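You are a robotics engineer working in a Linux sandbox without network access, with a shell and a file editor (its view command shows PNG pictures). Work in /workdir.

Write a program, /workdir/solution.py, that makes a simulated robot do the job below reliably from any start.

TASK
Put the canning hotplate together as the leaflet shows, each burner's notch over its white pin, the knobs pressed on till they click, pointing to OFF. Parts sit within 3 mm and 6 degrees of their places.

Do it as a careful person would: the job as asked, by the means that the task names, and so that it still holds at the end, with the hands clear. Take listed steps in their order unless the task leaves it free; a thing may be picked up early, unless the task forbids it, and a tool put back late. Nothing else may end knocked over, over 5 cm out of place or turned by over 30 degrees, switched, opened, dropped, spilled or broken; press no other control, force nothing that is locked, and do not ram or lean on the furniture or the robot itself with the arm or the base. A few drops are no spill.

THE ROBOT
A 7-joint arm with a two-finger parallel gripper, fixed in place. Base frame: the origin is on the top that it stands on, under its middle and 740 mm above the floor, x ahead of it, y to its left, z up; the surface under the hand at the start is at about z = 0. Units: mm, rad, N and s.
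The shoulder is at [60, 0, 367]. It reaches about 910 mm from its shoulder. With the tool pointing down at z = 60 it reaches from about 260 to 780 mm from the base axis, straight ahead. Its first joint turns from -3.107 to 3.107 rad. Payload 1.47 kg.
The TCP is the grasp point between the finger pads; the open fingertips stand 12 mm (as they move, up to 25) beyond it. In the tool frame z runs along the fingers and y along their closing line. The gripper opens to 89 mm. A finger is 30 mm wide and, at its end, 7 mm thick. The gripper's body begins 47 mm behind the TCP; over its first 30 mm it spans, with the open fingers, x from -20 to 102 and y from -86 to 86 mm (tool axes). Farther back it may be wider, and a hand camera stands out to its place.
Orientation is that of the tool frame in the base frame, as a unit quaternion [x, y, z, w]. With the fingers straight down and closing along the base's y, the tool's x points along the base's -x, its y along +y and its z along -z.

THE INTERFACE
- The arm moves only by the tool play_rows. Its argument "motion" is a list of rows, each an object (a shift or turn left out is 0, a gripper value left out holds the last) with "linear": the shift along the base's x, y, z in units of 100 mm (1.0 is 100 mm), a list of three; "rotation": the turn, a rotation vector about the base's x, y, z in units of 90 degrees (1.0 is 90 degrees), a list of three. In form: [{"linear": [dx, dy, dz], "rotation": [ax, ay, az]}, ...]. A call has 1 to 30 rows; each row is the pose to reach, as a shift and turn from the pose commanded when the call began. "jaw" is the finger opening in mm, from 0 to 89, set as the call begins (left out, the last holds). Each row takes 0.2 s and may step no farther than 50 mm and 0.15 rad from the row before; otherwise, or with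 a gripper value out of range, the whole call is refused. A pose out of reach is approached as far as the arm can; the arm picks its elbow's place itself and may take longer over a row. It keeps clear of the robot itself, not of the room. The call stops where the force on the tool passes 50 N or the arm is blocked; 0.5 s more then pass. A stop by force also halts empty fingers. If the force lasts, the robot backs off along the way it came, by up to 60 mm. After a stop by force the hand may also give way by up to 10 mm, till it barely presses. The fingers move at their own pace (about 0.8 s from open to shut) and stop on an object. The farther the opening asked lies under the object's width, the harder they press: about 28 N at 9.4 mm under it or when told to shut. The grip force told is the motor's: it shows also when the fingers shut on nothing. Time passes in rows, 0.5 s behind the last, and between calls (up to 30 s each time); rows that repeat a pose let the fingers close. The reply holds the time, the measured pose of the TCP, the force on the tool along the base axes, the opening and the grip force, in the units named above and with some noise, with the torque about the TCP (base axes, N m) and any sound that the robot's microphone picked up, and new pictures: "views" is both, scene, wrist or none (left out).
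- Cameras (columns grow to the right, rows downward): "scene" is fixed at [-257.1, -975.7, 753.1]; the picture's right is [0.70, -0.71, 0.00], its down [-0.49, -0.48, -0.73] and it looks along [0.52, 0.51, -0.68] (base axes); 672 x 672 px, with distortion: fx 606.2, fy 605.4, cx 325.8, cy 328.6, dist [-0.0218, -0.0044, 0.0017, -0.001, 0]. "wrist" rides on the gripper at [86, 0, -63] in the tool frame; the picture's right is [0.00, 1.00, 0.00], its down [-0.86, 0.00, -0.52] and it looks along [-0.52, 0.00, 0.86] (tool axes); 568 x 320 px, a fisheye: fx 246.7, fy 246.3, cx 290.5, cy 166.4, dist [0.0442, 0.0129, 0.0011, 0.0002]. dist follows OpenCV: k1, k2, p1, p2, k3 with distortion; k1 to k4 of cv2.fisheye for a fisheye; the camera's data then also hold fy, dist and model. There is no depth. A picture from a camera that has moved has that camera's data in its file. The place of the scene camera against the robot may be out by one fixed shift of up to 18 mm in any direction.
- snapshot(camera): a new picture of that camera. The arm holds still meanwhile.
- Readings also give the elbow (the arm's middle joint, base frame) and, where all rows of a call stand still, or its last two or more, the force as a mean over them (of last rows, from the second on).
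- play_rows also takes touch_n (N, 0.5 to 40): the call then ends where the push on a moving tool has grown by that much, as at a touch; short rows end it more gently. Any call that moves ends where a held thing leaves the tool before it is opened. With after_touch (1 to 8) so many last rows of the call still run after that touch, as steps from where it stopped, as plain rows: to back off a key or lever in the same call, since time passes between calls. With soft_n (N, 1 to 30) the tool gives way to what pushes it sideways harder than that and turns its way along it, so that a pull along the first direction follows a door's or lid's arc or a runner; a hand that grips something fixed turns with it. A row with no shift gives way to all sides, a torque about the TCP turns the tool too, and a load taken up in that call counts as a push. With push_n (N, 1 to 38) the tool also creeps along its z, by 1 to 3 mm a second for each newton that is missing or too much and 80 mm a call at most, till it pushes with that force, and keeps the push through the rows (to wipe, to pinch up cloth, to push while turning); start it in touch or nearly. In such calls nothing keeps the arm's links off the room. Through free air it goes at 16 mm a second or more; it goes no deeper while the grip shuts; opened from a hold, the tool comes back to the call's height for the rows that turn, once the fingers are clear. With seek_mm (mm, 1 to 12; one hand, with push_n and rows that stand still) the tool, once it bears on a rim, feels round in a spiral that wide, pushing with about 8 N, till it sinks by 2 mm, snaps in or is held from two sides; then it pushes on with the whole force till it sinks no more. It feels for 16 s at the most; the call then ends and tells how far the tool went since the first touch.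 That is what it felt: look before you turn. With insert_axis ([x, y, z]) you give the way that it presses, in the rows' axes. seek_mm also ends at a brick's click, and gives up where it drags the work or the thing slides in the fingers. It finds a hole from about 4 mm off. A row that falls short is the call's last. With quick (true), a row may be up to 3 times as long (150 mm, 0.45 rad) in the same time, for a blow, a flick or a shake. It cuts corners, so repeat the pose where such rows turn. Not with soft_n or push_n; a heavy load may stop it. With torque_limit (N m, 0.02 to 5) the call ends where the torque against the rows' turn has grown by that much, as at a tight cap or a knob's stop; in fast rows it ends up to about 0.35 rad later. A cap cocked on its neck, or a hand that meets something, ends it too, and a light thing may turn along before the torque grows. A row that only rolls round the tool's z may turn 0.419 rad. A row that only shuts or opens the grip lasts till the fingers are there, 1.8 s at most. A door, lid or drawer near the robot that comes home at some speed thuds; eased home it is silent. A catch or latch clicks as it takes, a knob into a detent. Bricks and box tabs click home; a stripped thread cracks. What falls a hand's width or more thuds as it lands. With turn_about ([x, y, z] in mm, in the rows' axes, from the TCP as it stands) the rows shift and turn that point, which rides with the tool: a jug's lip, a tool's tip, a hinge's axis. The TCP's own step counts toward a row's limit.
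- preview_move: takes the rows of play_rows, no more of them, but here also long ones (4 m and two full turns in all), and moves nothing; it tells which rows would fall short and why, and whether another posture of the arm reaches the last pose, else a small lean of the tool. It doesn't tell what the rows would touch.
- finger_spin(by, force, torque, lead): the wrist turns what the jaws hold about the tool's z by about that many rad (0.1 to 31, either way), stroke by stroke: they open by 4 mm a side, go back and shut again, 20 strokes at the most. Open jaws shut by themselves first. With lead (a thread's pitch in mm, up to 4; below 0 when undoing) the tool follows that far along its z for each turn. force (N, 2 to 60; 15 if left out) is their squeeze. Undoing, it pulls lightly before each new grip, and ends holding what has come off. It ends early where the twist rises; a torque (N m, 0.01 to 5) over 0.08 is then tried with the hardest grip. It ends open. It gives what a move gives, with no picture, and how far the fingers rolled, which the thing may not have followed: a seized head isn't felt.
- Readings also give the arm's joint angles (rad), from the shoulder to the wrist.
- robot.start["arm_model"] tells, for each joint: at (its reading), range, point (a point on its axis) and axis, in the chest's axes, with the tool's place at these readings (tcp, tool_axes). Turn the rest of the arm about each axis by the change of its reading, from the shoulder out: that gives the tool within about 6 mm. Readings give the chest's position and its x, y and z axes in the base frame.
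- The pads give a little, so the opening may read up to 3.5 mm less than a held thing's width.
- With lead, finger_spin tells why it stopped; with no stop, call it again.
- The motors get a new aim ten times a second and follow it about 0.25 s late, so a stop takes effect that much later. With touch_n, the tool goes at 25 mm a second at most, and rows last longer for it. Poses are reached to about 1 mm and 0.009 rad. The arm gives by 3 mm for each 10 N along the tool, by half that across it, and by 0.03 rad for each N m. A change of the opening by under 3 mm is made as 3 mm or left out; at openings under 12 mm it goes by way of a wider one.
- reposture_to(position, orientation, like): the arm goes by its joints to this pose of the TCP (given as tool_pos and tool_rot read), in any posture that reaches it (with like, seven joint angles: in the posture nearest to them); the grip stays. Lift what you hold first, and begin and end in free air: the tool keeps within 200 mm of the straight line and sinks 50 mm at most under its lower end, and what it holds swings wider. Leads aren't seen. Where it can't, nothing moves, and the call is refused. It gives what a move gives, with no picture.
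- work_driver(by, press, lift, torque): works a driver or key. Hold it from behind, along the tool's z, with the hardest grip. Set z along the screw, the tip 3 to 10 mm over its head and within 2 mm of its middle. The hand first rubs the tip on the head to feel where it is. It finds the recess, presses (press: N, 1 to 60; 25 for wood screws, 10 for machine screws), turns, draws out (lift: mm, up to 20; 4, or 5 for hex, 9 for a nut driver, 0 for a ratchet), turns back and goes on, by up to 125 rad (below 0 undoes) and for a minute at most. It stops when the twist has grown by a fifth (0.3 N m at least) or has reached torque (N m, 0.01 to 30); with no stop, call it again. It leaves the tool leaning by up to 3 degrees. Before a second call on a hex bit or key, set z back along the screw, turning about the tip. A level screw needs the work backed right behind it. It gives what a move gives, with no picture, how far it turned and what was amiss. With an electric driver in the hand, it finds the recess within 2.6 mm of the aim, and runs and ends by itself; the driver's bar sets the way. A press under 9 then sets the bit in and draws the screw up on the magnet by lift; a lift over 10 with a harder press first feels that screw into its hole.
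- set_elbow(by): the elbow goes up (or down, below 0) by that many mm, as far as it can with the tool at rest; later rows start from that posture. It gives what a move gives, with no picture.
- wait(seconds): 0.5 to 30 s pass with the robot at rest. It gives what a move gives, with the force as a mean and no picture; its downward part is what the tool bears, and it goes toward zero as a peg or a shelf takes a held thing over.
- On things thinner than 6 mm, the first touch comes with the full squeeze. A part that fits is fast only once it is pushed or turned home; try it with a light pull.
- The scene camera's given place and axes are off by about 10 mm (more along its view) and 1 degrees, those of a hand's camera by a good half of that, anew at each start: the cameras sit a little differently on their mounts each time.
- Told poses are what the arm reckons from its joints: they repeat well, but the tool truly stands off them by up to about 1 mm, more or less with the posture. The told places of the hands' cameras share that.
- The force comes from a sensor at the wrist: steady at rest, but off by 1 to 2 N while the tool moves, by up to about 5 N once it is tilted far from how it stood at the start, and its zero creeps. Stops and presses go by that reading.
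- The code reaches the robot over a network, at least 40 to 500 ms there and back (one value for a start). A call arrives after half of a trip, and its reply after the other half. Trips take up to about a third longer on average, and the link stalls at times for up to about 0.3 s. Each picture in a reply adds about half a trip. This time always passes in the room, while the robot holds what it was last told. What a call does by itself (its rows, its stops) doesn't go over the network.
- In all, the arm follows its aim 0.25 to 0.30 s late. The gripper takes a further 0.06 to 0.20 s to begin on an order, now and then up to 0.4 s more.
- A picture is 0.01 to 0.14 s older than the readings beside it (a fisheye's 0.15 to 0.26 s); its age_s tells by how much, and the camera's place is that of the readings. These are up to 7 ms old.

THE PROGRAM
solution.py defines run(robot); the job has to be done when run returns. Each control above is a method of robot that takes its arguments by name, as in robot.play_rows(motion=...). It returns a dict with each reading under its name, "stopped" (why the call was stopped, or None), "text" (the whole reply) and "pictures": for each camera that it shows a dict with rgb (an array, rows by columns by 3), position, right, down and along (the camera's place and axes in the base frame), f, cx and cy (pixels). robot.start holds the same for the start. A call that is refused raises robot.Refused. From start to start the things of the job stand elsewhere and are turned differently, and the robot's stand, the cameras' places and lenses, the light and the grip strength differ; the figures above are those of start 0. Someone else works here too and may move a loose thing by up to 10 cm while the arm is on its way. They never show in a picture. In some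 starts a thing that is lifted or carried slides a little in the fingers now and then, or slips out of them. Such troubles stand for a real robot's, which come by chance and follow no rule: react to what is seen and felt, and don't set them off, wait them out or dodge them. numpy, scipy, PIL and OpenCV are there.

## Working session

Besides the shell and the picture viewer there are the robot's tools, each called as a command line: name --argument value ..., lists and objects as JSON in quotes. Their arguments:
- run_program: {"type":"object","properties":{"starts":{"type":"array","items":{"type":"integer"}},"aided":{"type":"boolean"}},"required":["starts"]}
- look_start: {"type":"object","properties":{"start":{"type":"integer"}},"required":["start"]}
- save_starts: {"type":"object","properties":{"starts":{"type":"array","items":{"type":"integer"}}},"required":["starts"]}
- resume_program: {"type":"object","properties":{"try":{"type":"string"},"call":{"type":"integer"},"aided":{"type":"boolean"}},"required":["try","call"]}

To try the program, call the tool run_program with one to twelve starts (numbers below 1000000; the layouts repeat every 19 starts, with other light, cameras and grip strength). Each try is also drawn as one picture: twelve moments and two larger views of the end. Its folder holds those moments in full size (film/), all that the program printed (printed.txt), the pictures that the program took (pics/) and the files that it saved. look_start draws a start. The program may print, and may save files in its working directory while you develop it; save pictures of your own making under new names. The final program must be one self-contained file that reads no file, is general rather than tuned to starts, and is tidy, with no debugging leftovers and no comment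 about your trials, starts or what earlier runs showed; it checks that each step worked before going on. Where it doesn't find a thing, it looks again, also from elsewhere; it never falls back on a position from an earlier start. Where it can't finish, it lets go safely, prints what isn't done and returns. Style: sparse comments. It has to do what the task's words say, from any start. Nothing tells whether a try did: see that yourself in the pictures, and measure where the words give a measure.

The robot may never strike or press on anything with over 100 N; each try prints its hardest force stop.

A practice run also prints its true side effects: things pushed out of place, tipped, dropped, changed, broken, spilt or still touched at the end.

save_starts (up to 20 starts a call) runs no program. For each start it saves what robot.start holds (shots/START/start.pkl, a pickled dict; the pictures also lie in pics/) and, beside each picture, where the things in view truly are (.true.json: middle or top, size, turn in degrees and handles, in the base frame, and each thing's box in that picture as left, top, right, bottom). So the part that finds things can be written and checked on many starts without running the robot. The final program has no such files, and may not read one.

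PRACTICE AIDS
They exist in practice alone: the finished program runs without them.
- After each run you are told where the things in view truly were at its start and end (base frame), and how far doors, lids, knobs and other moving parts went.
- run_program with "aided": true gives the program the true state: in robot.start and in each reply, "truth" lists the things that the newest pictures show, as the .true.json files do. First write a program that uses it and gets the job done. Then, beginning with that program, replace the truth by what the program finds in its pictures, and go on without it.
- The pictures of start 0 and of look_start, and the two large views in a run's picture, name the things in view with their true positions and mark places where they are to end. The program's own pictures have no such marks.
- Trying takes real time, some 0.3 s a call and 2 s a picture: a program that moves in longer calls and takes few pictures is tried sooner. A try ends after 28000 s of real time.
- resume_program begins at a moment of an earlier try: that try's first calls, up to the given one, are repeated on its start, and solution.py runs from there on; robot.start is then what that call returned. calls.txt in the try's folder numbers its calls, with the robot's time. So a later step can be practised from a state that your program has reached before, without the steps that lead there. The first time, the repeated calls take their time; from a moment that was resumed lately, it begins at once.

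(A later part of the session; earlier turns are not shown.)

```bash
cd /workdir; cat src/30_parts.py
```

```text
# ---------------------------------------------------------------- the things

STEP = 1.5  # mm to a cell of a picture laid out flat
Grip = namedtuple("Grip", "entry held cost")  # the tool in the part's frame, before and after the fingers shut


class Shape:
    """A thing with its origin under its middle: convex solids, a tone that sets it off, and marks on it."""
    tone, solids = None, ()

    def marks(self, eye):
        return []

    def edges(self, eye):
        groups = []
        for solid in self.solids if self.tone else ():
            points, outward = solid.outline(eye)
            free = np.ones(len(points), bool)
            for other, step in product(self.solids, (.2, 1.5)):
                if other is not solid:
                    free &= np.isinf(other.entry(eye, points + outward * step))
            groups.append((points[free], outward[free], np.ones(free.sum(), bool)))
        for points, tangents in self.marks(eye):
            groups.append((points, unit(np.cross(tangents, eye - points)), np.zeros(len(points), bool)))
        return [np.concatenate(column) for column in zip(*groups)]


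class Hotplate(Shape):
    """Origin on its top, midway between the burners; x points to its back. It is known by its grommets."""
    tone = staticmethod(darkness)
    HEIGHT, PITCH = 58, 64.5
    seats = np.array([[0, 86., 0], [0, -86., 0]])
    stems = seats + (-111, 0, 0)

    def __init__(self):
        corners = [(x, y, 0) for x, y in product((-self.PITCH, self.PITCH), repeat=2)]
        self.grommets = np.vstack([seat + corners for seat in self.seats])
        self.solids = [lathe([(9.4, 0), (8.4, 5)], at, 24) for at in self.grommets]
        self.bosses = [lathe([(28.5, 0), (28.5, 12)], at, 16) for at in self.seats]

    def bulk(self, T):
        """Its body and what stands on it, the table under it and the leaflet behind it."""
        things = [box(T, (-145, 85), (-180, 180), (-self.HEIGHT, 0)),
                  box(T, (-2000, 2000), (-2000, 2000), (-400, -self.HEIGHT)),
                  box(T @ pose((122, 0, -self.HEIGHT), (0, 20 * DEG, 0)), (0, 60), (-242, 242), (0, 285))]
        for places, radius, height in ((self.seats, 28.5, 12), (self.stems, 3, 14), (self.grommets, 9, 5)):
            things += [post(T @ pose(at), radius, (0, height)) for at in places]
        return things


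class Part(Shape):
    """width: between the pads. drop: how far over its place it is clear of it. symmetry: equal ways round.
    sag: how much lower it may come to hang in the fingers. aims: the shifts along x and turns to try it with.
    rests: how it may lie after a fall, as its turn about its axis, its tip, and the number of directions to try."""
    name, radius, height, width, drop, symmetry, sag = "", 0, 0, 0, 0, 1, 8
    aims, rests = [(0, 0)], []
    tilt_slack, yaw_slack, least_score, underside_bonus = 2, .01, .6, 0

    def bulk(self, T):
        return [post(T, self.radius, (0, self.height))]

    def in_the_way(self):
        """What of it the fingers must not touch."""
        return []

    def grip(self, at, yaw, lean, depth, cost=0., slant=(0, 0, 0)):
        """The pads shut on the point, with their tips that far beyond it. Coming at a slant, they tip the part."""
        held = hand(yaw, lean * DEG) @ pose(UP * (depth - fingertip(self.width)))
        return Grip(pose(at, np.multiply(slant, DEG)) @ held, pose(at) @ held, cost + (lean / 25) ** 2)

    @cached_property
    def grips(self):
        grips = self.possible_grips()
        floor = box(np.eye(4), (-200, 200), (-200, 200), (-20, 0))
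        room = clearance([g.held for g in grips], hand_points(self.width), self.in_the_way() + [floor])
        return [g for g, spare in zip(grips, room) if spare > 1.4]

    @cached_property
    def points(self):
        return np.vstack([solid.points[::3] for solid in self.solids])

    def guesses(self, view, level, middle, half):
        """Poses at which it may stand on that level, the likeliest first."""
        points, colours, seen = view.flat(level + self.sighted_at, middle, half + 1.5 * self.radius, STEP)
        score, yaw = self.likeness(colours, seen)
        yaw = np.broadcast_to(yaw, seen.shape)
        return [upright(*points[at][:2], level, yaw[at]) for at in peaks(score * seen, self.least_score, 12, 3)]

    def likeness(self, colours, seen):
        tone, r = self.tone(colours), self.radius
        contrast = mean_over(tone, 0, r - 2, STEP) - mean_over(tone, r + 4, r + 10, STEP)
        hue = mean_over(self.coloured(colours), .5 * r, r - 2, STEP)
        return np.clip(contrast / .4, 0, 1) * hue * (.3 + roundness(colours, r, STEP)), 0.

    def colour_share(self, T, view):
        points = apply(T, self.face)
        return np.mean(self.coloured(view.colours(view.project(points[None]))) & view.shows(points))

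    def settle(self, T, views, slack=None, **options):
        """Its pose near T, and how well the views bear it out."""
        slack = (8, 8, 2, self.tilt_slack, self.tilt_slack, 8) if slack is None else slack
        return fit(self, T, views, (*slack[:5], min(slack[5], self.yaw_slack)), **options)

    def agreement(self, T, view, others=()):
        return fit(self, T, [view], (.1,) * 6, (2,), others)[1]

    def first_fit(self, guess, view, others):
        return self.settle(guess, [view], others=others)

    def middle(self, T):
        return apply(T, UP * self.height / 2)

    def foot(self, T):
        return np.r_[self.middle(T)[:2], apply(T, self.points)[:, 2].min()]

    def resting(self, T, foot):
        return pose(foot - self.foot(T)) @ T

    def fallen_fit(self, guess, views, others):
        """Tries the ways in which it may have come to lie, upright among them."""
        def fitted(T, reaches):
            return fit(self, T, views, (8, 8, 4, 10, 10, 20), reaches, others, pose(self.middle(T)))

        def merit(found):
            return found[1] + self.underside_bonus * (found[0][2, 2] < -.7)

        foot = self.foot(guess)
        starts = [self.first_fit(self.resting(spun(heading(guess)), foot), views[-1], others)[0], guess]
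        starts += [self.resting(spun(2 * np.pi * k / count) @ pose(turn=(0, tip * DEG, 0)) @ spun(turn * DEG), foot)
                   for turn, tip, count in self.rests for k in range(count)]
        rough = sorted((fitted(T, (12, 6, 3)) for T in starts), key=merit)
        fits = [fitted(T, (5, 3, 2, 2)) for T, _ in rough[-4:]]
        say('      fits', [(round(tilt(T) / DEG), round(float(m), 2)) for T, m in fits])  # DEV
        return max(fits, key=merit)


class Ring(Part):
    name, radius, height, width, drop, symmetry = "drip ring", 58, 16, 5, 21, 24
    tilt_slack, least_score, rests = 1, .52, [(0, 180, 1)]

    def __init__(self):
        self.solids = [lathe([(31, 0), (58, 5.5), (58, 16)])]
        self.sighted_at, self.face = 16, circle(44, 4, 24)

    def marks(self, eye):
        hole = circle(30.9, 1, 72)
        hole = hole[norm((hole + (eye - hole) * 15 / (eye[2] - 1))[:, :2]) < 54]
        return [(points, np.cross(UP, points)) for points in (circle(56.4, 16, 60), circle(57.9, 16, 60), hole)]

    def coloured(self, rgb):
        return np.abs(redness(rgb)) < .33

    def likeness(self, colours, seen):
        return roundness(colours, 56.5, STEP), 0.

    def bulk(self, T):
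        return [post(T, 58, (0, 5)), post(T, 58, (0, 16), 55)]

    def possible_grips(self):
        return [self.grip((56, 0, 12), yaw * DEG, lean, 4 - abs(lean) / 4, abs(lean) / 10 + slant / 8, (0, slant, 0))
                for yaw, lean, slant in product((-90, 90), (-8, 0, 8), (0, 6, 13, 20))]


class Head(Part):
    """Its notch lies along x, midway between two of the flame slots, which are 15 degrees apart."""
    tone = staticmethod(yellowness)
    height, drop = 22, 10
    aims = [(-.5, 0), (-.8, 0), (-.8, 2.5), (-.8, -2.5), (-1, 5), (-1, -5)]
    rests = [(0, 38, 8), (0, 90, 8), (0, 180, 1)]

    def __init__(self, size, radius):
        self.name, self.radius, self.width = size + " burner head", radius, 2 * radius
        self.solids = [lathe([(radius, 10), (radius, 22)]), lathe([(9.8, 0), (9.8, 10)], sides=24)]
        self.sighted_at, self.face = 17, circle(.75 * radius, 22, 25)

    def coloured(self, rgb):
        return (yellowness(rgb) > .3) & (redness(rgb) < .6)

    def bulk(self, T):
        """Slimmer than it is: the fingers that bring its cap end right beside it."""
        return [post(T, self.radius - 4, (0, self.height - 2))]

    def possible_grips(self):
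        return [self.grip((0, 0, 16), yaw * DEG, lean, depth, (2.5 - depth) / 4 + .4 * abs(np.sin(yaw * DEG)))
                for yaw, lean, depth in product(range(0, 360, 15), (-24, -12, 0, 12, 24), (2.5, .5, -1.5))
                if abs(wrap(yaw, 180)) <= 60]

    def notch(self, T, views):
        """The turn from T to the notch, set right by the slots, and how clearly the notch shows."""
        angles = np.arange(360) * DEG
        band = apply(T, around(angles, self.radius - np.arange(1.3, 4, .5)[:, None], self.height))
        gaps, slots, weight = np.zeros(360), 0., np.full(360, .3)
        for view in views:
            seen = view.shows(band[2]) / (norm(view.eye - T[:3, 3]) / 150) ** 2
            tones = np.log(view.colours(view.project(band)).mean(0) + 30)
            change = tones - median_filter(tones, (45, 1), mode="wrap")
            gaps += seen * median_filter(norm(change), int(5 / self.radius / DEG), mode="wrap")
            slots += (seen * np.clip(change[:, 0], -.3, .3)) @ np.exp(24j * angles)
            weight += seen
        gaps = uniform_filter1d(gaps / weight, int(5 / self.radius / DEG), mode="wrap")
        best = angles[np.argmax(gaps)]
        rival = gaps[np.abs(wrap(angles - best)) > 25 * DEG].max()
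        return wrap(best + wrap(np.angle(slots) / 24 - best, 15 * DEG)), gaps.max() / (rival + .02)

    def settle(self, T, views, slack=None, **options):
        T, match = super().settle(T, views, slack, **options)
        turn, clarity = self.notch(T, views)
        if slack is not None and (clarity < 1.5 or abs(turn) < 7 * DEG):
            turn = wrap(turn, 15 * DEG) * min(1, slack[5] / 3)
        return T @ spun(turn), match


class Cap(Part):
    tone = staticmethod(darkness)
    height, drop, symmetry = 16, 6, 24
    rests, underside_bonus = [(0, 90, 8), (0, 180, 1)], .12

    def __init__(self, size, radius):
        self.name, self.radius, self.width = size + " burner cap", radius, 2 * radius
        self.solids = [lathe([(radius, 6), (radius, 13.6), (radius * .6, 15.3), (1, 16)]),
                       lathe([(.44 * radius, 0), (.44 * radius, 6)], sides=24)]
        self.sighted_at, self.face = 10, circle(.7 * radius, 15, 24)

    def marks(self, eye):
        if eye[2] < 0:
            stub = circle(.44 * self.radius, 0, 32)
            return [(stub, np.cross(UP, stub))]
        crease = circle(self.radius, 13.6, 32)
        crease = crease[crease[:, :2] @ eye[:2] > self.radius * (self.radius + .4 * eye[2])]
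        return [(crease, np.cross(UP, crease))]

    def coloured(self, rgb):
        return (np.ptp(rgb, axis=-1) < 20 + .2 * rgb.mean(-1)) & (rgb.mean(-1) < 150)

    def possible_grips(self):
        return [self.grip((0, 0, 9.7), 0, lean, 3.2 - abs(lean) / 7) for lean in (-24, -12, 0, 12, 24)]


class Support(Part):
    tone = staticmethod(darkness)
    name, radius, height, width, drop, symmetry, sag = "pan support", 96, 48, 5.8, 5, 4, 50
    tilt_slack, yaw_slack, least_score = 5, 8, .4
    coloured = Cap.coloured

    def __init__(self):
        p = Hotplate.PITCH
        quarter = [block((p - 3.45, p + 3.45), (-p - 3.45, p + 3.45), (31, 38.9)),
                   lathe([(2.5, 0), (4, 1.3), (4, 31)], (p, p, 0), 16), block((34.2, 68), (-2.75, 2.75), (36.8, 48))]
        self.solids = [Solid(apply(spun(k * np.pi / 2), s.corners), 4) for s in quarter for k in range(4)]
        self.sighted_at = 35
        self.face = np.array([apply(spun(k * np.pi / 2), (p, y, 35)) for k in range(4) for y in range(-60, 61, 12)])

    def likeness(self, colours, seen):
        thin = cv2.morphologyEx(darkness(colours), cv2.MORPH_TOPHAT, np.ones((13, 13)))
        thin = (np.minimum(thin, .6) / .6 * seen).astype(np.float32)
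        yaws, scores = np.arange(0, 90, 2) * DEG, []
        for yaw in yaws:
            grid = polar_grid(105, STEP) * np.exp(-1j * yaw)
            beside = np.abs(np.maximum(np.abs(grid.real), np.abs(grid.imag)) - Hotplate.PITCH)
            bars, gaps = beside < 2.5, (beside > 10) & (beside < 13)
            scores.append(cv2.filter2D(thin, -1, bars / bars.sum() - gaps / gaps.sum()))
        return np.max(scores, 0), yaws[np.argmax(scores, 0)]

    def bulk(self, T):
        return [box(T, *zip(s.corners.min(0), s.corners.max(0))) for s in self.solids]

    def in_the_way(self):
        return self.bulk(np.eye(4))[:8]

    def possible_grips(self):
        return [self.grip((r, 0, 42.5), yaw, lean, depth, (r - 44) / 10 + (7 - depth) / 6)
                for r, yaw, lean, depth in product((40, 44, 48), (0, np.pi), range(-40, 41, 10), (7, 3, 0))]


class Knob(Part):
    """Its white stripe lies along x."""
    tone = staticmethod(redness)
    name, radius, height, width, drop = "knob", 17, 26, 11.8, 12
    tilt_slack, yaw_slack, least_score = 10, 20, .4
    rests = [(90, 118, 10), (0, 93, 10), (0, 180, 6)]

    def __init__(self):
        fin = [(sx * x, sy * y, z) for sx, sy in product((-1, 1), repeat=2)
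               for x, y, z in ((15.8, 5.7, 4), (15.8, 5.7, 24.7), (14.5, 4.4, 26.2))]
        self.solids = [lathe([(17, 0), (17, 4.5), (14, 8.2)]), Solid(fin, 2)]
        self.sighted_at, self.face = 10, circle(11, 8, 24)
        self.stripe = np.arange(4, 14.1, 1.5)[:, None] * (1, 0, 0) + UP * 26.2

    def coloured(self, rgb):
        return redness(rgb) > .55

    def marks(self, eye):
        return [(self.stripe + (0, y, 0), self.stripe * (1, 0, 0)) for y in (-1.5, 1.5) if eye[2] > 60]

    def in_the_way(self):
        return [post(np.eye(4), 17, (0, 5)), post(np.eye(4), 14.5, (0, 8.2))]

    def possible_grips(self):
        return [self.grip((0, 0, 19), yaw, lean, depth, (8.5 - depth) / 3.5 + .4 * abs(slant), (slant, 0, 0))
                for yaw, lean, depth, slant in product((0, np.pi), range(-32, 33, 8), (8.5, 6.5, 4.5, 2.5, .5),
                                                       (-10, -5, 0, 5, 10))]

    def whiteness(self, T, view):
        ends = apply(T, [self.stripe, self.stripe * (-1, 1, 1)])
        return np.diff(redness(view.colours(view.project(ends))).mean(1))[0]

    def first_fit(self, guess, view, others):
        """Tries the fin all ways round; the stripe tells which end is which."""
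        fits = [self.settle(guess @ spun(k * np.pi / 4), [view], reaches=(6, 4, 2), others=others) for k in range(8)]
        return self.settle(max(fits, key=lambda f: f[1] + self.whiteness(f[0], view))[0], [view], others=others)
```

```bash
cd /workdir; cat src/40_arm.py src/50_find.py
```

```text
# ---------------------------------------------------------------- the arm

FOLDED = 3.1  # the elbow's joint is not bent farther than this


class Trouble(Exception):
    """A step did not work."""


class PlateMoved(Trouble):
    """The hotplate has to be found anew."""


class Chain:
    """The arm's kinematics, for many poses at once."""

    def __init__(self, start):
        model = start["arm_model"]
        chest = pose(start["chest position"], rotvec(np.array(start["chest axes"]).T))
        self.at, self.limits = np.array(model["at"]), np.array(model["range"])
        self.points, self.axes = apply(chest, model["point"]), unit(model["axis"] @ chest[:3, :3].T)
        self.tool = chest @ pose(model["tcp"], rotvec(np.array(model["tool_axes"]).T))
        self.base = self.points[0] * (1, 1, 0)

    def azimuth(self, points):
        return np.arctan2(points[..., 1] - self.base[1], points[..., 0] - self.base[0])

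    def outward(self, T):
        return around(self.azimuth(T[:3, 3]))

    def forward(self, joints):
        T, points, axes = np.tile(np.eye(4), (len(joints), 1, 1)), [], []
        for point, axis, change in zip(self.points, self.axes, (joints - self.at).T):
            points.append(T[:, :3, :3] @ point + T[:, :3, 3])
            axes.append(T[:, :3, :3] @ axis)
            link = np.tile(np.eye(4), (len(joints), 1, 1))
            link[:, :3, :3] = rot(change[:, None] * axis)
            link[:, :3, 3] = point - link[:, :3, :3] @ point
            T = T @ link
        return T @ self.tool, np.stack(points, 1), np.stack(axes, 1)

    def solve(self, tools):
        """Joint angles with the elbow up, and by how many mm they miss."""
        tools = np.asarray(tools)
        azimuth = self.azimuth(tools[:, :3, 3] - 247 * tools[:, :3, 2])
        like = np.tile([0, .2, 0, 2.2, 0, .8, 0], (len(tools), 1))
        like[:, 0], like[:, 6] = azimuth, wrap(azimuth - np.arctan2(tools[:, 1, 0], tools[:, 0, 0]))
        joints = like.copy()
        for step in range(24):
            now, points, axes = self.forward(joints)
            error = np.c_[(tools - now)[:, :3, 3] / 300, rotvec(tools @ inv(now))][..., None]
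            Jt = np.concatenate([np.cross(axes, now[:, None, :3, 3] - points) / 300, axes], 2)
            J = Jt.transpose(0, 2, 1)
            back = Jt @ inv(J @ Jt + 3e-4 * np.eye(6))
            pull = (like - joints)[..., None] * np.array([0, 0, .3, 0, .15, 0, 0])[:, None] * (step < 18)
            change = (back @ (error - J @ pull) + pull)[..., 0]
            change /= np.maximum(1, np.abs(change).max(1, keepdims=True) / .4)
            joints = np.clip(joints + change, *self.limits.T)
        return joints, 300 * norm(error[..., 0])

    def strain(self, tools):
        """0 for an easy pose, about 1 near the end of a joint's travel, infinite out of reach."""
        joints, miss = self.solve(tools)
        spare = np.c_[(2.92 - np.abs(joints[:, 6])) / .6, (joints[:, 3] - .6) / .5, (FOLDED - joints[:, 3]) / .15,
                      (1.3 - np.abs(joints[:, 2])) / 1., (1.9 - np.abs(joints[:, 4])) / 1.4,
                      np.abs(joints[:, 5]) / .4 + .2]
        return np.where((miss < 1) & (spare.min(1) > 0), np.maximum(1 - spare, 0) ** 2 @ (1, 1, 3, 1, 1, 1), np.inf)

    def roll(self, T):
        """The hand's turn about the vertical, from the direction of the arm."""
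        return wrap(heading(T @ pose(turn=(np.pi, 0, 0))) - self.azimuth(T[:3, 3]))

    def bowed(self, ends, bow):
        """Poses between two postures, as many as a swing round the base needs, and that much farther out."""
        count = max(int(abs(ends[1, 0] - ends[0, 0]) / (60 * DEG)), bool(bow))
        shares = np.linspace(0, 1, count + 2)[1:-1]
        tools = self.forward(ends[0] + shares[:, None] * (ends[1] - ends[0]))[0] if count else []
        return [pose(self.outward(T) * bow * np.sin(np.pi * share)) @ T for T, share in zip(tools, shares)]

    def path(self, postures):
        """The tool's poses as the joints go straight from each posture to the next."""
        steps = [np.linspace(a, b, int(norm((b - a) * (45, 40, 25, 30, 20, 20, 10))) + 2) for a, b in pairwise(postures)]
        return self.forward(np.vstack(steps))[0]


def line(A, B, step):
    """Poses along the straight line from A to B, at most step mm apart."""
    count = int(max(distance(A, B) / step, angle(A, B) / .1)) + 1
    return [nudged(A, offset(A, B) * share) for share in np.arange(1, count + 1) / count]


class Arm:
    """Short moves are rows. Long ones go by the joints, since rows let the elbow wander off."""

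    def __init__(self, robot):
        self.robot, self.reply, self.chain, self.clicks = robot, robot.start, Chain(robot.start), 0

    @property
    def tool(self):
        return tool_pose(self.reply)

    @property
    def width(self):
        return self.reply["width"]

    def call(self, control, **arguments):
        """Returns why the call stopped early, if it did."""
        try:
            self.reply = control(**arguments)
        except self.robot.Refused as refusal:
            say('REFUSED', refusal)  # DEV
            return f"refused: {refusal}"
        self.clicks += any(row.startswith("heard") and "snap" in row for row in self.reply["text"].splitlines())
        if 'heard' in self.reply['text']: say('heard', extra(self.reply))  # DEV
        return self.reply["stopped"]

    def hold(self, rows=1, **options):
        return self.call(self.robot.play_rows, motion=[{}] * rows, **options)

    def play(self, poses, **options):
        for first in range(0, len(poses), 30):
            here = self.tool
            rows = [{"linear": ((T - here)[:3, 3] / 100).tolist(),
                     "rotation": (rotvec(T @ inv(here)) / (np.pi / 2)).tolist()} for T in poses[first:first + 30]]
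            if stopped := self.call(self.robot.play_rows, motion=rows, **options):
                return stopped
        return self.short_of(poses[-1])

    def short_of(self, goal):
        return "out of reach" if distance(self.tool, goal) > 6 or angle(self.tool, goal) > .06 else None

    def glide(self, goal, step, **options):
        return self.play(line(self.tool, goal, step) + [goal], **options)

    def swing(self, goal, posture):
        t0, q0 = self.reply['t'], np.array(self.reply['joint angles'])  # DEV
        stopped = self.call(self.robot.reposture_to, position=goal[:3, 3].tolist(), like=posture.tolist(),
                            orientation=Rotation.from_matrix(goal[:3, :3]).as_quat().tolist())
        if stopped or abs(posture - self.reply['joint angles']).max() > .2 or self.reply['t'] - t0 - np.abs(posture - q0).max() / .9 > 4: say('SWING', stopped, self.reply['t'] - t0, q0, posture, self.reply['joint angles'])  # DEV
        if stopped and stopped.startswith("refused"):
            return self.play(self.chain.path([np.array(self.reply["joint angles"]), posture])[1:])
        return stopped or self.short_of(goal)

    def route(self, goal, points, obstacles, margin=16.):
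        """Poses and postures up, across and down to the goal: the shortest way that keeps the points clear."""
        chain, here, now = self.chain, self.tool, np.array(self.reply["joint angles"])
        ends, room = np.array([here, goal]), clearance([here, goal], points, obstacles)
        folded = chain.solve(ends)[0][:, 3] > 2.85
        ways = product((0, 25, 50, 80, 120, 170, 230), (0, -60, 60, -130, 130), (0, 35, 80) if folded.any() else (0,))
        ways = sorted(ways, key=lambda way: 2 * way[0] + .7 * abs(way[1]) + way[2])
        best, least = None, margin / 2
        for way in [None] * int(norm((goal - here)[:2, 3]) < 180) + ways:
            stations = [goal]
            if way:
                rise, bow, out = way
                first, last = [pose(chain.outward(T) * out * near + UP * (ends[:, 2, 3].max() + rise - T[2, 3])) @ T
                               for T, near in zip(ends, folded)]
                stations = [first] * int(distance(here, first) > 3) + chain.bowed(chain.solve([first, last])[0], bow)
                stations += [last] * int(distance(last, goal) > 3) + [goal]
            postures, miss = chain.solve(stations)
            if miss.max() > 1.5 or postures[:, 3].max() > FOLDED + .02:
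                continue
            probes = chain.path([now, *postures])
            needed = np.minimum((room - 3 + .15 * norm(probes[:, None, :3, 3] - ends[:, :3, 3])).min(1), margin)
            lack = (needed - clearance(probes, points, obstacles, margin)).max()
            if lack < least:
                best, least = list(zip(stations, postures)), lack
                if lack <= 0:
                    break
        return best

    def go(self, goal, points, obstacles):
        for _ in range(3):
            route = self.route(goal, points, obstacles)
            if route:
                return next(filter(None, (self.swing(*station) for station in route)), None)
            say('NO ROUTE')  # DEV
            if stopped := self.glide(raised(self.tool, 50), 25):
                return stopped
        return "there is no free way"


# ---------------------------------------------------------------- finding things in pictures

def ground_ahead(view, height):
    along = view.camera[:3, 2]
    return view.eye + along * (height - view.eye[2]) / along[2]


def find_hotplate(view, shape):
    """Matches the grommets' pattern, whose size tells how far off it is. The top goes on past them at the front."""
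    step = 1.5
    points, colours, seen = view.flat(shape.HEIGHT + 2, ground_ahead(view, shape.HEIGHT), 420, step)
    dark = darkness(colours)
    score = mean_over(dark, 5, 9, step) - np.maximum(mean_over(dark, 12, 17, step), mean_over(dark, 0, 3, step) - .3)
    spots = np.array([points[at] for at in peaks(score * seen, .35, 6, 30)]).reshape(-1, 3) @ (1, 1j, 0)
    pattern = shape.grommets @ (1, 1j, 0)
    best, least = None, 2.6 * 6
    for (a, b), (p, q) in product(product(spots, repeat=2), ((pattern[1], pattern[6]), (pattern[0], pattern[6]),
                                                             (pattern[1], pattern[7]), (pattern[0], pattern[7]))):
        turn = (b - a) / (q - p)
        if .75 < abs(turn) < 1.3:
            origin = a - turn * p
            gaps = np.abs((origin + turn * pattern)[:, None] - spots).min(1)
            cost = np.where(gaps < 6, gaps / 4, 6).sum()
            if cost < least:
                sight = (origin.real, origin.imag, shape.HEIGHT + 2) - view.eye
                best, least = upright(*view.eye + sight / abs(turn) - 2 * UP, np.angle(turn)), cost
    if best is None:
        return None
    apron = np.stack(np.meshgrid(np.arange(-138, -95, 6), np.arange(-168, 169, 12), [0]), -1)[:, :, 0]
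    top = view.colours(view.project(apply(best, [[(0, 0, 0)]])))[0, 0]

    def unlike_top(T):
        points = apply(T, apron.reshape(-1, 3))
        return np.where(view.shows(points), norm(view.colours(view.project(points[None])) - top), 70).mean()

    return min((best, best @ spun(np.pi)), key=unlike_top)


def calibrate(shape, T, views):
    """The hotplate's pose and the error of the camera's mount, from views of its grommets."""
    sigma = np.array([20, 20, 5, .3 * DEG, .3 * DEG, 5 * DEG, 6, 6, 12, DEG, DEG, DEG])
    x, seen_at = np.zeros(12), []
    for view in views:
        near = find_hotplate(view, shape)
        if near is not None:
            near = min((near, near @ spun(np.pi)), key=lambda guess: angle(guess, T))
            near, match = fit(shape, near, [view], (8, 8, 8, 2, 2, 2), (5, 4, 3, 2))
            seen_at += [(view, near)] * int(match > .6)
    if len(seen_at) < 4:
        return T, np.eye(4), 0.
    for scale in (30, 5, 1.5, 1, 1):
        found = [find_edges(view, shape, near, 2) for view, near in seen_at]

        def residuals(x):
            return np.concatenate([misfit(view, nudged(T, x), f, nudged(view.told, x[6:]))
                                   for (view, _), f in zip(seen_at, found)])

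        x = descend(residuals, np.concatenate([f[3] for f in found]), sigma, x, scale)
    return nudged(T, x), pose(x[6:9], x[9:]), np.mean(np.abs(residuals(x)) < 1.2)
```

```bash
cd /workdir; cat src/60_job.py
```

```text
# ---------------------------------------------------------------- looking round

LEVELS = (0, 8)  # on the table or on a board
Step = namedtuple("Step", "shape side place")  # the place is given in the hotplate's frame


class Item:
    """One of the parts: its pose where known, the views that tell it, and its step once that is done."""

    def __init__(self, shape):
        self.shape, self.T, self.views, self.last_seen, self.step = shape, None, [], None, None

    @property
    def middle(self):
        return apply(self.T, UP * self.shape.height / 2)


class Bench:
    """What is known of the table, and the looking that tells it."""

    def __init__(self, arm, shapes):
        self.arm, self.mount = arm, np.eye(4)
        first = View(arm.reply, self.mount)
        self.camera = inv(first.tool) @ first.told
        self.hotplate, self.plate, self.items = Hotplate(), None, [Item(shape) for shape in shapes]

    def known(self, but=None):
        return [item for item in self.items if item is not but and item.T is not None]

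    def placed(self):
        return [item for item in self.items if item.step]

    def obstacles(self, but=None):
        if self.plate is None:
            return STAND + [box(np.eye(4), (-2000, 2000), (-2000, 2000), (-400, 262))]
        things = [thing for item in self.known(but) for thing in item.shape.bulk(item.T)]
        return STAND + self.hotplate.bulk(self.plate) + things

    def screens(self, but=None):
        """The other things, as far as they may hide something."""
        others = [(item.shape.solids, item.T, .97) for item in self.known(but) if not isinstance(item.shape, Ring)]
        return others + [(self.hotplate.bosses, self.plate, .97)]

    def travel(self, goal):
        if stopped := self.arm.go(goal, hand_points(round(self.arm.width)), self.obstacles()):
            raise Trouble(f"the arm did not get there ({stopped})")

    def view(self, **options):
        self.arm.hold(views="wrist", **options)
        return View(self.arm.reply, self.mount)

    def look(self, target, span, roll=None, lean=15 * DEG):
        """A picture of the target from about that far off, with the hand near that roll and lean."""
        chain = self.arm.chain
        roll = chain.roll(self.arm.tool) if roll is None else roll
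        stands = np.array(list(product(np.arange(-135, 136, 15) * DEG, np.array([-26, -12, 0, 12, 24, 34]) * DEG,
                                       (1, 1.3, 1.7, 2.2))))
        tools = np.array([pose(target) @ hand(chain.azimuth(target) + r, l)
                          @ pose(-apply(self.camera, np.array([0, -.1, 1]) * span * s)) for r, l, s in stands])
        cost = .5 * np.abs(stands[:, 0] - roll) + 5 * (stands[:, 1] - lean) ** 2 + 2.5 * np.log(stands[:, 2])
        cost += chain.strain(tools) + np.maximum(25 - clearance(tools, hand_points(89), self.obstacles()), 0) / 2
        for _ in range(3):
            best = tools[np.argmin(cost)]
            if cost.min() < 7:
                with suppress(Trouble):
                    self.travel(best)
                    return self.view(jaw=89)
            cost += 4 * (norm(tools[:, :3, 3] - best[:3, 3]) < 50)
        raise Trouble("there is no place to look from")

    def find_plate(self):
        """Finds the hotplate, and learns from it how the camera sits on its mount."""
        if self.plate is not None:
            self.look(self.plate[:3, 3], 400, 0, 24 * DEG)
        chain, self.plate, self.mount = self.arm.chain, None, np.eye(4)
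        self.arm.glide(raised(self.arm.tool, max(0, 335 - self.arm.tool[2, 3])), 40)
        here = chain.azimuth(self.arm.tool[:3, 3])
        azimuths = sorted(np.arange(-90, 91, 45) * DEG, key=lambda a: abs(a - here * .7))
        stands = ((260, 0, 24), (200, 105, 24), (260, 90, -26), (260, 0, -26), (200, -75, 24), (260, -120, -26))
        for radius, azimuth in product((440, 600), azimuths):
            with suppress(Trouble):
                view = self.look(chain.base + around(azimuth, radius, 60), 400, 0, 24 * DEG)
                self.plate = find_hotplate(view, self.hotplate)
                if self.plate is None:
                    continue
                self.plate[2, 3] = Hotplate.HEIGHT
                views = [self.look(self.plate[:3, 3], span, roll * DEG, lean * DEG) for span, roll, lean in stands]
                self.plate, mount, match = calibrate(self.hotplate, self.plate, views)
                say('plate', self.plate[:3, 3], (rotvec(self.plate) / DEG).round(2).tolist(), mount[:3, 3], match)  # DEV
                if match > .7:
                    self.mount = mount
                    for item in self.placed():
                        item.T = self.plate @ item.step.place
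                    return
            self.plate = None
        raise Trouble("the hotplate was not found")

    def plate_in(self, view, others=()):
        """The hotplate's pose as this picture has it."""
        plate, match = fit(self.hotplate, self.plate, [view], (1, 1, .7, .1, .1, .2), (4, 3, 2),
                           self.screens() + list(others))
        say('   plate', f'{match:.2f}', offset(self.plate, plate)[:3])  # DEV
        if match < .4 or distance(plate, self.plate) > 3.5:
            raise PlateMoved("the hotplate is not where it was")
        return plate

    def may_lie(self, T):
        """On the table it cannot be in the hotplate or on the leaflet; higher up it is on the hotplate."""
        x, y, z = apply(inv(self.plate), T[:3, 3])
        if z > -30:
            return -160 < x < 100 and abs(y) < 195
        return not (-140 < x < 80 and abs(y) < 175) and not (x > 150 and abs(y) < 200)

    def refit(self, item, view, T):
        """The view shows the part near T. Its earlier views count too, unless it has moved since."""
        shape, others, views = item.shape, self.screens(item), item.views[-2:] + [view]
        item.views = [view]
        if item.T is not None and distance(item.T, T) < 25:
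            joint = shape.settle(T, views, (5, 5, 5, 6, 6, 6), others=others)[0]
            if shape.agreement(joint, view, others) > shape.agreement(T, view, others) - .12:
                T, item.views = joint, views
        item.T, item.last_seen = T, T[:3, 3]

    def note(self, view, middle, half, wanted, levels=LEVELS):
        """Looks for the wanted parts in a picture, and returns those that it shows."""
        shown = []
        for shape in dict.fromkeys(item.shape for item in wanted):
            kin = [item for item in wanted if item.shape is shape]
            guesses = [T for level in levels for T in shape.guesses(view, level, middle, half) if self.may_lie(T)]
            guesses += [item.T for item in kin if item.T is not None]
            others = [screen for screen in self.screens() if screen[0] is not shape.solids]
            for T, match in sorted((shape.first_fit(T, view, others) for T in guesses), key=lambda fit: -fit[1]):
                if not kin or match < .7 or shape.colour_share(T, view) < .5:
                    continue
                item = min(kin, key=lambda item: 160 if item.T is None else distance(item.T, T))
                if all(distance(other.T, T) > 25 for other in self.known(item) if other.shape is shape):
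                    self.refit(item, view, T)
                    kin.remove(item)
                    shown.append(item)
                    say('   sight', shape.name, item.T[:3, 3], f'tilt {tilt(item.T) / DEG:.0f} m {match:.2f} n {len(item.views)}', truth_of(self, item, item.T))  # DEV
        return shown

    def search(self, enough):
        """Looks over the table for the parts that are missing, from one place after another, till it has enough."""
        missing = [item for item in self.items if item.T is None]
        spots = [item.last_seen for item in missing if item.last_seen is not None]
        levels = LEVELS + (Hotplate.HEIGHT, Hotplate.HEIGHT + 12) * bool(spots)
        spots += list(apply(self.plate, [(x, y, -45) for x, y in (
            (-30, -340), (-30, 340), (-40, 0), (-230, -250), (-230, 250), (60, -480), (60, 480), (-300, 0))]))
        for (roll, span), spot in product(((-45, 380), (70, 280)), spots):
            if enough():
                return
            with suppress(Trouble):
                view = self.look(spot, span, roll * DEG, 24 * DEG)
                self.note(view, spot, 300, [item for item in missing if item.T is None], levels)

    def examine(self, item):
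        """Takes a close look at the part, wherever it has got to."""
        for attempt in range(4):
            self.search(lambda: item.T is not None)
            if item.T is None:
                break
            aim = item.middle
            view = self.look(aim, (125 + 1.3 * item.shape.radius) * (1 + attempt / 4), (None, 70 * DEG, -70 * DEG, 0)[attempt])
            if not self.note(view, aim, 150, [item], LEVELS if item.T[2, 3] < 35 else (item.T[2, 3],)):
                item.T = None
            elif norm(item.middle - aim) < 30:
                return
        raise Trouble(f"the {item.shape.name} was not found")


# ---------------------------------------------------------------- the job

STANDOFF = 40  # the hand comes and goes along its fingers, from this far off
HOVER = 22


class Fitter(Bench):
    """Takes parts up and puts them in their places."""
    load = held = taken_at = None  # the part in the hand, the tool in that part's frame, and where it was taken

    def ease(self, item, tools):
        """For each pose of the tool at the part: the strain on the arm, and the room round the hand."""
        width, backs = round(item.shape.width), tools @ pose(-UP * STANDOFF)
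        strain = np.maximum(self.arm.chain.strain(tools), self.arm.chain.strain(backs))
        fine, points, obstacles = np.isfinite(strain), hand_points(width, width + 14), self.obstacles(item)
        room = np.zeros(len(tools))
        room[fine] = np.minimum(*[clearance(frames[fine], points, obstacles, 10.) for frames in (tools, backs)])
        return strain, room

    def plan(self, item, seat):
        """The easiest grip that serves both where the part lies and at its seat, and how it is then seated."""
        shape, chain = item.shape, self.arm.chain
        turns = np.array([spun(2 * np.pi * k / shape.symmetry) for k in range(shape.symmetry)])

        def costs(T, grips):
            tools = (T @ turns @ np.array(grips)[:, None]).reshape(-1, 4, 4)
            strain, room = self.ease(item, tools)
            cost = strain + np.where(room > .8, ((10 - room) / 6) ** 2 + 4 * (room < 2), np.inf)
            return cost.reshape(len(grips), -1), np.array([chain.roll(T) for T in tools]).reshape(len(grips), -1)

        taking, roll_from = costs(item.T, [grip.entry for grip in shape.grips])
        putting, roll_to = costs(seat, [grip.held for grip in shape.grips])
        total = taking[:, :, None] + putting[:, None] + .15 * np.abs(roll_from[:, :, None] - roll_to[:, None])
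        total += np.array([grip.cost for grip in shape.grips])[:, None, None]
        g, k, n = np.unravel_index(np.argmin(total), total.shape)
        say('plan', shape.name, f'cost {total[g, k, n]:.1f} = {shape.grips[g].cost:.1f} + {taking[g, k]:.1f} + {putting[g, n]:.1f}', 'rolls', round(roll_from[g, k] / DEG), round(roll_to[g, n] / DEG), 'lean', round(180 - tilt(shape.grips[g].entry) / DEG))  # DEV
        if np.isinf(total[g, k, n]):
            raise Trouble(f"there is no way to grip the {shape.name}")
        return turns[k], shape.grips[g], seat @ turns[n]

    def holds(self, shape):
        return abs(self.arm.width - shape.width + .5) < 3 and self.arm.reply["grasp_force"] > 8

    def take(self, item, seat):
        """Grips the part, and returns its seat, turned to suit the grip."""
        arm, shape = self.arm, item.shape
        turn, grip, seat = self.plan(item, seat)
        arm.hold(jaw=shape.width + 14)
        self.travel(item.T @ turn @ grip.entry @ pose(-UP * STANDOFF))
        view, before = self.view(), item.T
        T, match = shape.settle(item.T, [view], (3, 3, 2, 2, 2, 3), others=self.screens(item))
        if match > .5:
            self.refit(item, view, T)
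        say('take', shape.name, item.T[:3, 3], f'tilt {tilt(item.T) / DEG:.1f} m {match:.2f} n {len(item.views)} moved', offset(before, item.T) * [1, 1, 1, 57, 57, 57], truth_of(self, item, item.T))  # DEV
        if match <= .5 or angle(before, item.T) > 20 * DEG:
            raise Trouble(f"the {shape.name} has moved")
        goal = item.T @ turn @ grip.entry
        near = goal @ pose(-UP * (STANDOFF - 8))
        touched = arm.play(line(arm.tool, near, 5) + line(near, goal, 5) + [goal], touch_n=6)
        for opening in () if touched else (shape.width - 1, 0):
            arm.hold(jaw=opening)
        say('shut', arm.width, arm.reply['grasp_force'], touched, offset(goal, arm.tool) * [1, 1, 1, 57, 57, 57], arm.reply['ft_force'])  # DEV
        if touched or not self.holds(shape):
            self.let_go(shape)
            raise Trouble(f"the {shape.name} was not gripped")
        self.load, self.held, self.taken_at, item.T = item, grip.held, goal, None
        return seat

    def let_go(self, shape):
        self.load = None
        self.arm.hold(jaw=float(min(89, max(self.arm.width, shape.width) + 12)))
        self.arm.glide(self.arm.tool @ pose(-UP * STANDOFF), 12)

    def check_hold(self, stopped=None):
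        item = self.load
        item.last_seen = (self.arm.tool @ inv(self.held))[:3, 3] * (1, 1, 0) + UP * 30
        if not self.holds(item.shape):
            raise Trouble(f"the {item.shape.name} slipped out of the fingers")
        if stopped:
            raise Trouble(f"the {item.shape.name} could not be carried ({stopped})")

    def carry(self, tool):
        """Takes the load to that pose of the tool, with room under it in case it sags."""
        arm, shape = self.arm, self.load.shape
        points = apply(inv(self.held), np.vstack([shape.points, shape.points - UP * shape.sag]))
        points = np.vstack([hand_points(round(shape.width)), points])
        self.check_hold(arm.go(tool, points, self.obstacles()))

    def in_hand(self, view):
        """The load's pose. It is taken to have slid only where that fits the picture clearly better."""
        shape, T = self.load.shape, view.tool @ inv(self.held)
        pads = view.tool @ pose(UP * (fingertip(shape.width) - 6))
        still, match = shape.settle(T, [view], (1, .5, 1, 1, 1, 1), anchor=pads, reaches=(3, 2, 2))
        if match > .85:
            return still, match
        slides = [pads @ pose(UP * slip, (0, swing * DEG, 0)) @ inv(pads) @ T
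                  for slip, swing in product((0, 6), (0, -9, 9, -18, 18, -28, 28, -40, 40))]
        slid, best = max((shape.settle(T, [view], (4, 1, 4, 3, 5, 3), anchor=pads, reaches=(12, 8, 5, 3, 2, 2))
                          for T in slides), key=lambda fit: fit[1] - angle(fit[0], T) / 5)
        say('   wide', f'{match:.2f} {best:.2f}', offset(T, slid) * [1, 1, 1, 57, 57, 57])  # DEV
        return (slid, best) if best > max(match + .1, .74) else (still, match)

    def line_up(self, seat):
        """Brings the load right over its seat, seeing both in one picture. Returns the seat as seen."""
        arm, item, shape, local = self.arm, self.load, self.load.shape, inv(self.plate) @ seat
        for _ in range(5):
            view = self.view()
            self.check_hold()
            T, match = self.in_hand(view)
            say('hand', f'm {match:.2f}', offset(inv(self.held), inv(view.tool) @ T) * [1, 1, 1, 57, 57, 57], arm.reply['ft_force'], truth_of(self, item, T))  # DEV
            self.held, seat = inv(T) @ view.tool, self.plate_in(view, [(shape.solids, T, 9.)]) @ local
            if match < .33 or self.ease(item, np.array([seat @ self.held]))[1][0] < .5:
                raise Trouble(f"the {shape.name} has slid too far in the fingers")
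            hover = raised(seat, shape.drop + HOVER)
            error = offset(hover, T)
            if norm(error[:2]) < 3 and -5 < error[2] < 14 and norm(error[3:]) < 4 * DEG:
                return seat
            self.check_hold(arm.glide(hover @ self.held, 10))
        raise Trouble(f"the {shape.name} could not be lined up")

    def gap(self, seat):
        return (self.arm.tool @ inv(self.held) - seat)[2, 3]

    def touch_down(self, seat, height):
        """Lets the load down, slowly from that height over the seat on, till it touches."""
        arm, above, below = self.arm, raised(seat, height) @ self.held, raised(seat, -4) @ self.held
        rows = line(arm.tool, above, 6) + [above]
        stopped = arm.play(rows + line(above, below, max(1, (height + 4) / (29 - len(rows)))), touch_n=2.5)
        say('down', f'gap {self.gap(seat):.1f}', offset(seat, arm.tool @ inv(self.held)) * [1, 1, 1, 57, 57, 57], (stopped or '')[:60], arm.reply['ft_force'], arm.reply['wrist_torque'])  # DEV
        self.check_hold()

    def press(self, target):
        """Changes the downward push in steps, up to a click, giving way sideways so that nothing jams."""
        arm, clicks = self.arm, self.arm.clicks
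        for _ in range(30):
            *sideways, push = arm.reply["ft_force"]
            if abs(target - push) < 3 or arm.clicks > clicks:
                break
            arm.play([pose((*np.multiply(sideways, .18), max(-2.2, (push - target) / 4))) @ arm.tool] * 2)
            say('   press', arm.reply['ft_force'], arm.tool[:3, 3], arm.reply['stopped'])  # DEV

    def lower(self, seat):
        """Lets the load down onto its seat, and tells whether it went home."""
        arm, shape, clicks = self.arm, self.load.shape, self.arm.clicks
        for attempt, (shift, turn) in enumerate(shape.aims):
            if attempt:
                arm.glide(raised(arm.tool, 2.5), 3)
            self.touch_down(seat @ upright(shift, 0, 0, turn * DEG), min(self.gap(seat), shape.drop + 4))
            if self.gap(seat) > shape.drop + 3:
                return False
            if self.gap(seat) < 2.5:
                break
        if isinstance(shape, Knob):
            arm.hold(10, push_n=37, seek_mm=3, insert_axis=[0, 0, -1])
            say('press', f'gap {self.gap(seat):.1f}', extra(arm.reply))  # DEV
            if arm.clicks == clicks and self.gap(seat) < 3:
                self.press(48)
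                self.press(1)
            return arm.clicks > clicks
        if self.gap(seat) >= 2.5 and not isinstance(shape, Head):
            arm.hold(5, push_n=8, seek_mm=3, insert_axis=[0, 0, -1])
            say('seek', f'gap {self.gap(seat):.1f}', extra(arm.reply))  # DEV
        return self.gap(seat) < 2.5

    def put_back(self):
        """Sets the load down where it was taken or, failing that, right under the hand."""
        arm, item, shape = self.arm, self.load, self.load.shape
        with suppress(Trouble):
            self.check_hold(arm.glide(raised(arm.tool, 15), 8))
            self.carry(raised(self.taken_at, 12 + shape.sag))
        for _ in range(4):
            if not self.holds(shape) or arm.glide(raised(arm.tool, -70), 3, touch_n=8):
                break
        item.last_seen = (arm.tool @ inv(self.held))[:3, 3]

    def sits(self, item, seat, view):
        """Whether the part is on its seat, by this view and, if need be, by others."""
        shape, views = item.shape, [view]
        for roll in (70 * DEG, -70 * DEG, None):
            seat_seen = self.plate_in(views[-1]) @ inv(self.plate) @ seat
            T, match = shape.settle(seat_seen, views[-2:], (2, 2, 1.5, 2, 2, 3), others=self.screens(item))
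            error = offset(seat_seen, T)
            say('sits', shape.name, f'm {match:.2f}', error * [1, 1, 1, 57, 57, 57], truth_of(self, item, T))  # DEV
            if match > .55 and norm(error[:3]) < 2.7 and norm(error[3:]) < 5.5 * DEG:
                return True
            if roll is not None:
                views.append(self.look(seat[:3, 3], 140 + 1.3 * shape.radius, roll, 0))
        return False

    def install(self, step):
        shape, seat = step.shape, self.plate @ step.place
        loose = [item for item in self.items if item.shape is shape and not item.step]
        item = min(loose, key=lambda item: np.inf if item.last_seen is None else norm(item.last_seen - seat[:3, 3]))
        self.examine(item)
        if distance(item.T, seat) < 4 and not isinstance(shape, Knob) and self.sits(item, seat, item.views[-1]):
            item.step = step
            return
        seat = self.take(item, seat)
        self.check_hold(self.arm.glide(raised(self.arm.tool, 8 + shape.sag), 6))
        self.carry(raised(seat, shape.drop + HOVER + shape.sag) @ self.held)
        for _ in range(3):
            seat = self.line_up(seat)
            if self.lower(seat):
                break
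            self.check_hold(self.arm.glide(raised(seat, shape.drop + HOVER) @ self.held, 6))
        else:
            raise Trouble(f"the {shape.name} would not go home")
        item.T, item.views, item.last_seen = seat, [], seat[:3, 3]
        self.let_go(shape)
        if not self.sits(item, seat, self.view()):
            raise Trouble(f"the {shape.name} does not sit right")
        item.step = step

    def review(self):
        """Looks again at the topmost part of each stack; one that is off its seat counts as loose again."""
        for item in reversed(self.placed()):
            seat = self.plate @ item.step.place
            stack = [other for other in self.placed() if norm((other.step.place - item.step.place)[:2, 3]) < 1]
            if item is stack[-1] and not self.sits(item, seat, self.look(seat[:3, 3], 140 + 1.3 * item.shape.radius)):
                say('REVIEW FAILED', item.shape.name)  # DEV
                item.step = None

    def free_hand(self):
        if self.load is not None:
            shape = self.load.shape
            if self.holds(shape):
                self.put_back()
            self.let_go(shape)

    def left_of(self, steps):
        return [step for step in steps if not any(item.step is step for item in self.items)]

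    def assemble(self, steps):
        """Works through the steps. After a mishap with a part, and at the end, it goes over what is in place."""
        lost, unsure, failures = True, False, 0
        for _ in range(40):
            try:
                self.free_hand()
                if lost:
                    self.find_plate()
                    lost = False
                    self.search(lambda: len(self.known()) == len(steps))
                if unsure:
                    self.review()
                    unsure = False
                if not self.left_of(steps):
                    return
                self.install(self.left_of(steps)[0])
                unsure, failures = not self.left_of(steps), 0
            except Trouble as trouble:
                print(f"Trouble: {trouble}")
                say('TROUBLE', trouble)  # DEV
                lost |= isinstance(trouble, PlateMoved)
                unsure |= self.load is not None
                failures += 1
                if failures == 6:
                    return


def leaflet_steps():
    ring, support, knob, seats = Ring(), Support(), Knob(), Hotplate.seats
    layers = [((ring, ring), seats, 0, 0),
              ((Head("large", 28), Head("small", 22)), seats, 2, np.pi),
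              ((Cap("large", 29), Cap("small", 23)), seats, 18, 0),
              ((support, support), seats, 0, 0),
              ((knob, knob), Hotplate.stems, 2, 0)]
    return [Step(shape, side, upright(x, y, height, yaw)) for shapes, places, height, yaw in layers
            for shape, side, (x, y, _) in zip(shapes, ("left", "right"), places)]


def run(robot):
    steps = leaflet_steps()
    fitter = Fitter(Arm(robot), [step.shape for step in steps])
    fitter.assemble(steps)
    fitter.free_hand()
    with suppress(Trouble):
        if fitter.plate is not None:
            fitter.look(fitter.plate[:3, 3], 300, 0, 24 * DEG)
    for step in fitter.left_of(steps):
        print(f"Not done: the {step.shape.name} on the {step.side}")
```

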